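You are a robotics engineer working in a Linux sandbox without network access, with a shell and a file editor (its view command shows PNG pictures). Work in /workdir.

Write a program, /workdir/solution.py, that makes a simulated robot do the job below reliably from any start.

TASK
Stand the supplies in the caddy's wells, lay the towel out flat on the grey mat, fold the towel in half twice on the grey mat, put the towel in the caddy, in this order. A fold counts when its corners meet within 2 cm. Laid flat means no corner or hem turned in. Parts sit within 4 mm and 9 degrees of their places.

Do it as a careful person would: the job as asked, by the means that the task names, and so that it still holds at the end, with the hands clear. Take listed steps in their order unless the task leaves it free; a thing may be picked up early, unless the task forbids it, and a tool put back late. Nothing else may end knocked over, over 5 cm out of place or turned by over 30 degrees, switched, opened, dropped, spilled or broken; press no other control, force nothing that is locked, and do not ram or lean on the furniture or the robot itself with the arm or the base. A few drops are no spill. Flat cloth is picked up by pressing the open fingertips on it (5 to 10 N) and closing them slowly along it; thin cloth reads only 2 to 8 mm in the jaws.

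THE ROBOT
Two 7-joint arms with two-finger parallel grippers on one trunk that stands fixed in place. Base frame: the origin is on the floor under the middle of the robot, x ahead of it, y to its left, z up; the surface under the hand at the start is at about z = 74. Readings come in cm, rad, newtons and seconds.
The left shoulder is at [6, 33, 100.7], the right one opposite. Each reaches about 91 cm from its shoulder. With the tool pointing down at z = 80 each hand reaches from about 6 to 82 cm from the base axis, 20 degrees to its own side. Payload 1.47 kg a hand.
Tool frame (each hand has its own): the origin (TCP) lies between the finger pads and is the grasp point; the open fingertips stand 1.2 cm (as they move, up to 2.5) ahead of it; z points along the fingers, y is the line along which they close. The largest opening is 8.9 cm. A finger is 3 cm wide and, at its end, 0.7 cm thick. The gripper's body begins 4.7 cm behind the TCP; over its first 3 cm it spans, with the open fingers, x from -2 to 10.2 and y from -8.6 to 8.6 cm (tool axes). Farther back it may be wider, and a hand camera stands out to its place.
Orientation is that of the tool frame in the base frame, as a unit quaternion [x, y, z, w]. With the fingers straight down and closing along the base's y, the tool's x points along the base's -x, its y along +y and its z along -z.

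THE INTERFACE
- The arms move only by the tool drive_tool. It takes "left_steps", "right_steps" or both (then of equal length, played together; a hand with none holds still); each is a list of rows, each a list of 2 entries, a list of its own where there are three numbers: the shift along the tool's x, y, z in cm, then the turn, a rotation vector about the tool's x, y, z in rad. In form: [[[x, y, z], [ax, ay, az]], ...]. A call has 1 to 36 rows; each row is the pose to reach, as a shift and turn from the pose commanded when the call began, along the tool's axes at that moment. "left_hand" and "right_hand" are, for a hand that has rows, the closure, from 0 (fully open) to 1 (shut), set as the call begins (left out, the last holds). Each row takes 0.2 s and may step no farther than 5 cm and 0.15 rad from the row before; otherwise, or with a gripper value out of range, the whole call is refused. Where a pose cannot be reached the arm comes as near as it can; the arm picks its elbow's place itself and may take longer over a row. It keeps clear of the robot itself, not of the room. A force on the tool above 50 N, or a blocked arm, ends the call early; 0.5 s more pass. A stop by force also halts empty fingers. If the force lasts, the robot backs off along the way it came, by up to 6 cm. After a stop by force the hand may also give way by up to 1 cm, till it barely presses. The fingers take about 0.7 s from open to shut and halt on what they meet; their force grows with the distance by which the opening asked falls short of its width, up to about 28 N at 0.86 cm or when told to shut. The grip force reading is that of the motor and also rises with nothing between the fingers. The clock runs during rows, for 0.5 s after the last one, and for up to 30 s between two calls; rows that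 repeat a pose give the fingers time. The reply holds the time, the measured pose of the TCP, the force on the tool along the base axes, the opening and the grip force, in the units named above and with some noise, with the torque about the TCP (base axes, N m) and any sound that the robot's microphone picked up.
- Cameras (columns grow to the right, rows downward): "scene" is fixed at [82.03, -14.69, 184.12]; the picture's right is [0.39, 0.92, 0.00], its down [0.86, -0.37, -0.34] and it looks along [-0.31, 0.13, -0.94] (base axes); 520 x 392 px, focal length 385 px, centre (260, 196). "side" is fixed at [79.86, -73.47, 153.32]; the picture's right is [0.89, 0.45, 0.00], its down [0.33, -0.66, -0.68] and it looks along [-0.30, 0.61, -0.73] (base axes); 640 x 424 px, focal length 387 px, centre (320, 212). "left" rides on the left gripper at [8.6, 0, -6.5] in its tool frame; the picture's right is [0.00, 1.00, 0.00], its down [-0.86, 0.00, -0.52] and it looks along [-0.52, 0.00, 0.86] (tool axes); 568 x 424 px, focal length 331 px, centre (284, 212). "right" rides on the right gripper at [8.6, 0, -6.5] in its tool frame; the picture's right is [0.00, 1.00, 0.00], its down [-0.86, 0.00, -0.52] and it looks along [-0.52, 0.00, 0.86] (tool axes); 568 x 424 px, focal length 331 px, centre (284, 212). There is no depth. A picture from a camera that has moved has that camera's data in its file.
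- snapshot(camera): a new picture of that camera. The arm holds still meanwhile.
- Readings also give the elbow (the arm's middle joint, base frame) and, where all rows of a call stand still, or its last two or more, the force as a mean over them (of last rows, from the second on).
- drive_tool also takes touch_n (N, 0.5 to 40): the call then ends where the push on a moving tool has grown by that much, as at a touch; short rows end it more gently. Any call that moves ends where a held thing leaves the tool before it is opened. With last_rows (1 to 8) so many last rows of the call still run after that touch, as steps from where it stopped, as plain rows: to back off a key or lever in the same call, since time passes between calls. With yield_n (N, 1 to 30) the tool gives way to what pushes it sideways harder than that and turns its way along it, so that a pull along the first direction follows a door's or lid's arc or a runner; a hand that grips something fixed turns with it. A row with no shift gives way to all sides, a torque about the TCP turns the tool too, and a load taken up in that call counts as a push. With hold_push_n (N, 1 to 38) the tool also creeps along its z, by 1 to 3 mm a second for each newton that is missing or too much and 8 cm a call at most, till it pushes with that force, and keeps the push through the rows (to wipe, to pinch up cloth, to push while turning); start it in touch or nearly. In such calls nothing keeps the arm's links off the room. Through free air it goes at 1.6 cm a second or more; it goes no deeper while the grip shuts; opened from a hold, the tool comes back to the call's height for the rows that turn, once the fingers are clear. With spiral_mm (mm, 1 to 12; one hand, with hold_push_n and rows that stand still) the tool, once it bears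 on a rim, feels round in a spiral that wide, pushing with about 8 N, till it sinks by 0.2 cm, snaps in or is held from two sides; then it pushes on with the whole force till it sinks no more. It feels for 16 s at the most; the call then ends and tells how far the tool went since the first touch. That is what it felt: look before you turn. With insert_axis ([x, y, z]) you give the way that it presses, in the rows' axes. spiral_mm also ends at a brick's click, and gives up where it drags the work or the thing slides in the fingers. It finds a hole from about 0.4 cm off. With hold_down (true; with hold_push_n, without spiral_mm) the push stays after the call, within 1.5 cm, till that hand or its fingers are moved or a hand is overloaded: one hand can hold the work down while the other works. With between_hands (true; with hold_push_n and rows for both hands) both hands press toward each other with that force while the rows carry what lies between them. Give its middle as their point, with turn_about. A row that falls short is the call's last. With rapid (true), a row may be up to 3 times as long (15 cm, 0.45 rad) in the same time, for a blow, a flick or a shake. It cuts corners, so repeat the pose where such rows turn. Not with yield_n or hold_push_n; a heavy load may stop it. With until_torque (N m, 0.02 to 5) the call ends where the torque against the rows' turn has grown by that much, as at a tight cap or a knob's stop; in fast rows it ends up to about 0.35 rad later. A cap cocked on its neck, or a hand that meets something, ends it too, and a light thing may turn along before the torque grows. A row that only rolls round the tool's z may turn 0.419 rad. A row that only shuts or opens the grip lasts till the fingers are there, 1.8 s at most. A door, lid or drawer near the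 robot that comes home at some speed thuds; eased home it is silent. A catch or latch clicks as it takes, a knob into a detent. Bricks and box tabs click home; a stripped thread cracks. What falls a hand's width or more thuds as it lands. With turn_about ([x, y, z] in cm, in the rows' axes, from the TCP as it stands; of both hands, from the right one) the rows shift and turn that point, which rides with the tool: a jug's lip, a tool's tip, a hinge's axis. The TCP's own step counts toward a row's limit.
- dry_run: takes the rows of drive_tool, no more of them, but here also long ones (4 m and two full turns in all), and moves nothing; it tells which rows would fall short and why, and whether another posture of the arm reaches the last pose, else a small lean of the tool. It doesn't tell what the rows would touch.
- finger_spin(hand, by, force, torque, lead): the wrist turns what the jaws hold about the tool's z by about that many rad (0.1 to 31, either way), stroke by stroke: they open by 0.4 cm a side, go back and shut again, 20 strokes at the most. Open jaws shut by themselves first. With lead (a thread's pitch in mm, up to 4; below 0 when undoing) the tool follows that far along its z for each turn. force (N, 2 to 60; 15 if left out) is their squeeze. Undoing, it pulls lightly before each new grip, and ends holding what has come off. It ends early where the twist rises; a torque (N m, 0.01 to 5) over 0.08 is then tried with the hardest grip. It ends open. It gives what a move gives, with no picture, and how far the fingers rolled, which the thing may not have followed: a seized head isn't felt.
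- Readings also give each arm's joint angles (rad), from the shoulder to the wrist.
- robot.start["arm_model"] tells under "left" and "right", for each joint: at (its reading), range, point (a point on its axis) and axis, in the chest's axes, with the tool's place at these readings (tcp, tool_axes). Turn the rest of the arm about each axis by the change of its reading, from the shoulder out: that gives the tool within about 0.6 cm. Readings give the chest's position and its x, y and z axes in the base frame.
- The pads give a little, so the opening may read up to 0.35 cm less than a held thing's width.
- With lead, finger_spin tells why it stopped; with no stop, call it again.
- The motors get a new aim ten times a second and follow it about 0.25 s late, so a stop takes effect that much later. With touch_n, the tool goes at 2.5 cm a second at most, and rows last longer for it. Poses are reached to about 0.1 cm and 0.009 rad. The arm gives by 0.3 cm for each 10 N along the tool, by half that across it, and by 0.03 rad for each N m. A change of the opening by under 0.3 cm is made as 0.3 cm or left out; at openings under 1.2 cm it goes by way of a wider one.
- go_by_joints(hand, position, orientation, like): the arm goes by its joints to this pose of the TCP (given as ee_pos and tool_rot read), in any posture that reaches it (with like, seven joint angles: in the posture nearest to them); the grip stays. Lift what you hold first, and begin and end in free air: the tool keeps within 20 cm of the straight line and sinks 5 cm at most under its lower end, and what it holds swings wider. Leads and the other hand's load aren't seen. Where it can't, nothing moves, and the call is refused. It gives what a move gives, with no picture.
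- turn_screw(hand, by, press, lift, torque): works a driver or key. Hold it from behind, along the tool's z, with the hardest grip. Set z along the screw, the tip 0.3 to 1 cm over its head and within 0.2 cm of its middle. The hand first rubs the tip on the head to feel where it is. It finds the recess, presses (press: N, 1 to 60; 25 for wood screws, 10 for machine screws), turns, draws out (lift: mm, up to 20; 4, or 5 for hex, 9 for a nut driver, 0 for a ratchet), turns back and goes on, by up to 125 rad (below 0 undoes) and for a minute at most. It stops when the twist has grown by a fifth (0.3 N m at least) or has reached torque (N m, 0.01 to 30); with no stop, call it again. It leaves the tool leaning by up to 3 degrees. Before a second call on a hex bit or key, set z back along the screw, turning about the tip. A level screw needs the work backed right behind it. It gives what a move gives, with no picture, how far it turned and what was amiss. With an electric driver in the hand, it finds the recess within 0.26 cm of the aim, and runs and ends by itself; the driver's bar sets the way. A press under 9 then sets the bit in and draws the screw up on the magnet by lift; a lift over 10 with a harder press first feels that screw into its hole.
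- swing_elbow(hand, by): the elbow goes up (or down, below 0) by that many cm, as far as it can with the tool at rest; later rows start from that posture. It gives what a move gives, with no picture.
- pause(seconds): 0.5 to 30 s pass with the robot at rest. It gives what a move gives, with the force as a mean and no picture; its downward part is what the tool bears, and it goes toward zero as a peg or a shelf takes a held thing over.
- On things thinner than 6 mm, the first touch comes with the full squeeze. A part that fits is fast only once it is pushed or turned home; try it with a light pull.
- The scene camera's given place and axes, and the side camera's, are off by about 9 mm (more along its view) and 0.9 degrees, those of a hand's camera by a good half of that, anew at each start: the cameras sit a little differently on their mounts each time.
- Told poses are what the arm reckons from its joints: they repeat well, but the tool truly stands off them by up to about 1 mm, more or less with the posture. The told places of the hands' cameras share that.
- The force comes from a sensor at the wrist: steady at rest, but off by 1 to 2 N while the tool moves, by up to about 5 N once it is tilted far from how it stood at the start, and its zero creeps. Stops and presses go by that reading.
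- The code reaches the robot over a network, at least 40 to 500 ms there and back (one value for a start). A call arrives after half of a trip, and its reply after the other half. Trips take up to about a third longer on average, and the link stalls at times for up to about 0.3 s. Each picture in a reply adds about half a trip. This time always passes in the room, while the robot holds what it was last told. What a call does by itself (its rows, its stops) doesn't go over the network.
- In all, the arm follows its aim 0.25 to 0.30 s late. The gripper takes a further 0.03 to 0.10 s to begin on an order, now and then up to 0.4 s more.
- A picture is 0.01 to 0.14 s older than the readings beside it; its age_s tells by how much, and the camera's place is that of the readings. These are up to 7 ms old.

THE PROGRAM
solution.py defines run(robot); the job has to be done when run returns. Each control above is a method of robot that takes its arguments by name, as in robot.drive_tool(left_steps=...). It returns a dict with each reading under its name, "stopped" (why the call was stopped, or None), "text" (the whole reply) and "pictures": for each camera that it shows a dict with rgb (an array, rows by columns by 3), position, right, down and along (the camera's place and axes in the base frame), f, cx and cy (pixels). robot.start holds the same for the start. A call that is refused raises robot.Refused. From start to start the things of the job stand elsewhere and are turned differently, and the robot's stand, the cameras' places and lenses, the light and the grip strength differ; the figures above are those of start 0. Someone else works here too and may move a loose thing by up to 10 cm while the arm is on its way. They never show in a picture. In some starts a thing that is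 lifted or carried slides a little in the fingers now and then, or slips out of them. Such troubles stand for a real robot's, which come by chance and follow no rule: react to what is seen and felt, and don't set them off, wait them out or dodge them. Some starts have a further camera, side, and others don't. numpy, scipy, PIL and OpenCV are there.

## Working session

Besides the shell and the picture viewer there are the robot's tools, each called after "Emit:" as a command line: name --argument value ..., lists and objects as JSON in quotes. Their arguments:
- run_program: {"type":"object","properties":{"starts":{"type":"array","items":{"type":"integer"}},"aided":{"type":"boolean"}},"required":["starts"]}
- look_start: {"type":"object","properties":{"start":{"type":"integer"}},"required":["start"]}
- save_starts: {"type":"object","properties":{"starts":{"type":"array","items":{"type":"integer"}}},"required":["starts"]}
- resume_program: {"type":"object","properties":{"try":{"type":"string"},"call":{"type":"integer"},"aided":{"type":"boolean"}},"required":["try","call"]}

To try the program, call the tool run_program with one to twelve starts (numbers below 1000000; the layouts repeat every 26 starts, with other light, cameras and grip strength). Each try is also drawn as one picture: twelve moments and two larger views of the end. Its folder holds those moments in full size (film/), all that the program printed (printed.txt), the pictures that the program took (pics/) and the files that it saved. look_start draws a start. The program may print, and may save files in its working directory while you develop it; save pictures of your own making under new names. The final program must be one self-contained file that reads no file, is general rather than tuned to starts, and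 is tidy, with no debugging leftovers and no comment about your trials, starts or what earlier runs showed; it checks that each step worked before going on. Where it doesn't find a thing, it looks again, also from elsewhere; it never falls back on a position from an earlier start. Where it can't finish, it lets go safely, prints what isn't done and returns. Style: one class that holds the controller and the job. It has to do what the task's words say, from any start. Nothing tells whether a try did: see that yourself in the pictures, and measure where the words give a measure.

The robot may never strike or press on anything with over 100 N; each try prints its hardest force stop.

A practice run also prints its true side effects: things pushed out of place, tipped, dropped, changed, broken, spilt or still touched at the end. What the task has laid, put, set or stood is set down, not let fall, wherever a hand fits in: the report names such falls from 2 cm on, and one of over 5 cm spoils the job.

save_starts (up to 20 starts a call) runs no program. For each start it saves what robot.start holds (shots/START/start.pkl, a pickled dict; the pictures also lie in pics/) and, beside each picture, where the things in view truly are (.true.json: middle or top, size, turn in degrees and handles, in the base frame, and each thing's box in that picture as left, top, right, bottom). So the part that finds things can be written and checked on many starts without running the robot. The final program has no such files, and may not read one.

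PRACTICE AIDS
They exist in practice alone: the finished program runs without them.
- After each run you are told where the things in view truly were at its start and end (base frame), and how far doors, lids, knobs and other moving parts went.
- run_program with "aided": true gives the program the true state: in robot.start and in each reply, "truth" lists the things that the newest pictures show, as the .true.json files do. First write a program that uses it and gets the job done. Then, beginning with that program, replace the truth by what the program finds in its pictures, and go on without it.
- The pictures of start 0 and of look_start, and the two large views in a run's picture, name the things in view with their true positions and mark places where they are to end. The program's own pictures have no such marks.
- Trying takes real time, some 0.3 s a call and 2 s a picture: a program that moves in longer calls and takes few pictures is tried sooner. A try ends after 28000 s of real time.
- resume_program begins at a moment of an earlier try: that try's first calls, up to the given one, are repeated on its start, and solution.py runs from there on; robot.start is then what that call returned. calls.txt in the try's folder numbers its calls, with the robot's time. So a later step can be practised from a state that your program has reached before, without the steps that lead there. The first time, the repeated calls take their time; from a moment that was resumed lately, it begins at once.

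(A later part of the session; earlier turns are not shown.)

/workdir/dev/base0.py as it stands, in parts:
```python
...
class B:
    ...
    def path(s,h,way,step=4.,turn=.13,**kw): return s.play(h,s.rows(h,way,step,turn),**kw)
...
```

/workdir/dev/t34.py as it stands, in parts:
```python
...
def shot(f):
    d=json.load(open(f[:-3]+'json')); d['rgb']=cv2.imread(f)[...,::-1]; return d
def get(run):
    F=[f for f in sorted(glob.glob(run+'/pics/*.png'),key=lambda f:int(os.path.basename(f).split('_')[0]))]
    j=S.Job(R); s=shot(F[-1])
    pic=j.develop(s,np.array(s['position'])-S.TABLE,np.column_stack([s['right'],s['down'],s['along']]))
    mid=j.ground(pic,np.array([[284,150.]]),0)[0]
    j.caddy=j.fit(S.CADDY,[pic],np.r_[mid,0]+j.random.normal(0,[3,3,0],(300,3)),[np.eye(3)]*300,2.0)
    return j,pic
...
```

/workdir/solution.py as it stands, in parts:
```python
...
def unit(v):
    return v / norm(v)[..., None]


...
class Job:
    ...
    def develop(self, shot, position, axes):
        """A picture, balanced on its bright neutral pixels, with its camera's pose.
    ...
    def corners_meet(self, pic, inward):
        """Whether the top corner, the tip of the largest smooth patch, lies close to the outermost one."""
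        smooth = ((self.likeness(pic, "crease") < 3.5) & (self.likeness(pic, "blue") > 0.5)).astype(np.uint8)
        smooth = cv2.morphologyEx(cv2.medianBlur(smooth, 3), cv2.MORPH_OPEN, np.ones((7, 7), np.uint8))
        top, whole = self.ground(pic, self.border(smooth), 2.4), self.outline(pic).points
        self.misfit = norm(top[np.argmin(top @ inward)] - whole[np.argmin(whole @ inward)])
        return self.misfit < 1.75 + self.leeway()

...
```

View /workdir/v/a.png

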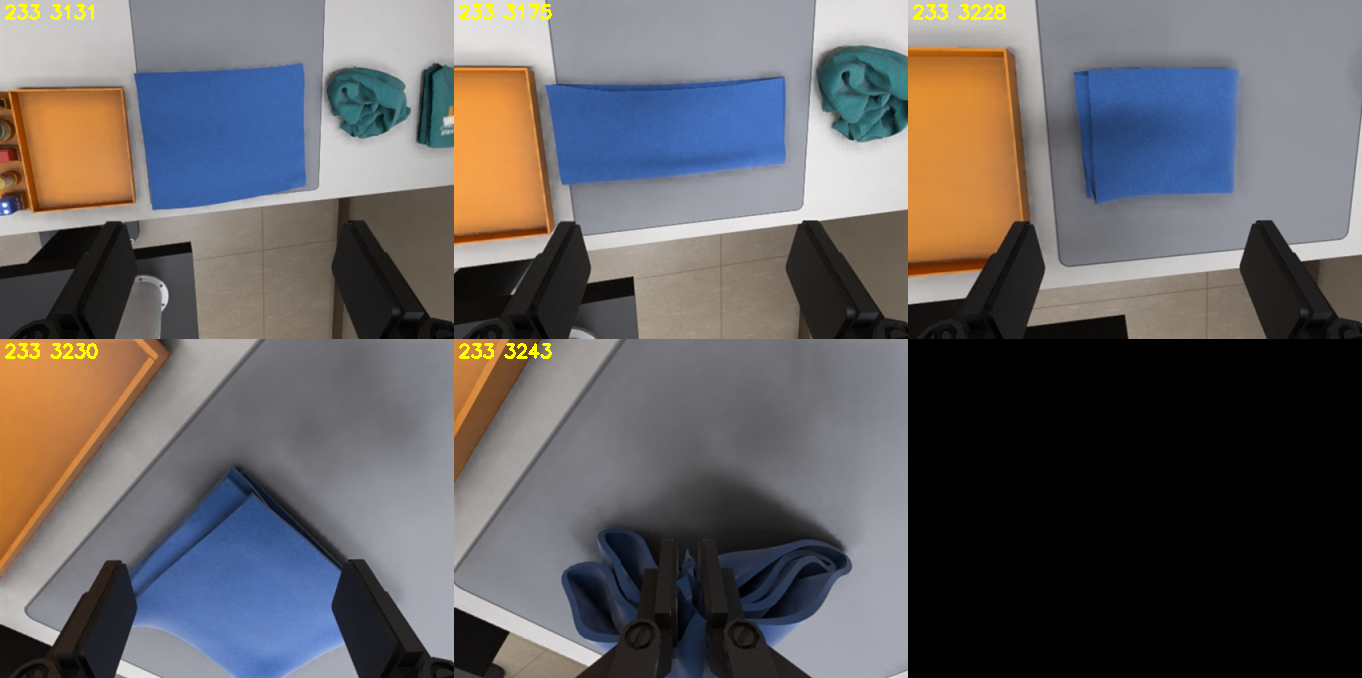

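View /workdir/v/b.png

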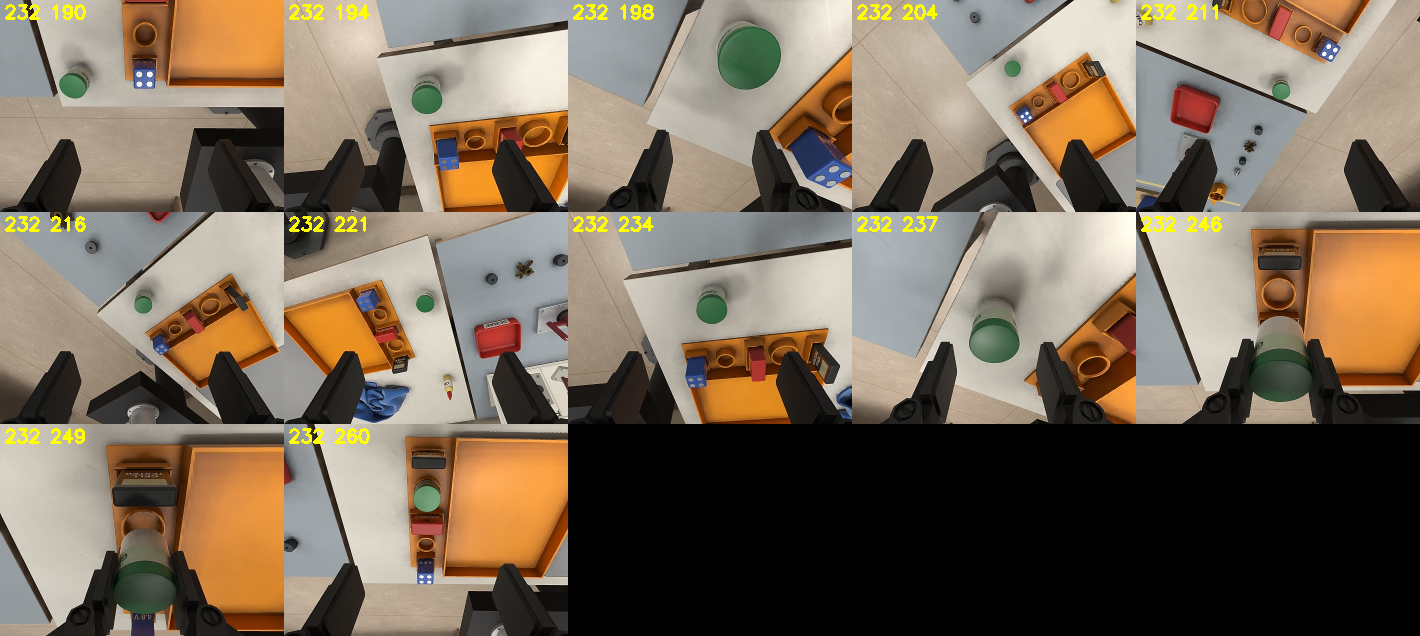

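```bash
cd /workdir; cat > dev/t39.py <<'E'
import sys; sys.path.insert(0,'/workdir'); sys.path.insert(0,'/workdir/dev')
from t34 import *
for run in sys.argv[1:]:
    j,_=get(run)
    F=[f for f in sorted(glob.glob(run+'/pics/*.png'),key=lambda f:int(os.path.basename(f).split('_')[0]))]
    s=shot(F[-5]); pic=j.develop(s,np.array(s['position'])-S.TABLE,np.column_stack([s['right'],s['down'],s['along']]))
    inward=S.unit(np.array(s['down'])[:2])
    j.corners_meet(pic,inward); print(run[5:],'cam z %.1f'%pic.position[2],'misfit %.2f'%j.misfit)
E
python3 dev/t39.py runs/040_start*; python3 -c "import solution; print(solution.run)"; grep -nE "open\(|truth|pickle|print\(|^class |^def run" solution.py; cmp <(cat src/*.py) solution.py && echo plain
```

```text
040_start219 cam z 16.0 misfit 0.95
040_start220 cam z 16.0 misfit 0.74
040_start224 cam z 15.9 misfit 0.66
040_start225 cam z 16.1 misfit 1.26
040_start226 cam z 16.0 misfit 1.30
040_start227 cam z 15.7 misfit 1.07
040_start228 cam z 15.7 misfit 0.89
040_start229 cam z 16.0 misfit 1.53
040_start230 cam z 16.0 misfit 0.82
040_start231 cam z 15.9 misfit 0.87
040_start232 cam z 16.0 misfit 1.07
040_start233 cam z 15.9 misfit 1.54
<function run at 0x7f7293f6aca0>
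141:class Job:
1417:                print(f"Not done: the fold's corners showed {self.misfit:.1f} cm apart.")
1419:                print(f"Not done: the {name} no longer shows in its well.")
1421:            print(f"Not done: {', '.join(STEPS[self.done:])} ({trouble}).")
1427:def run(robot):
plain
```

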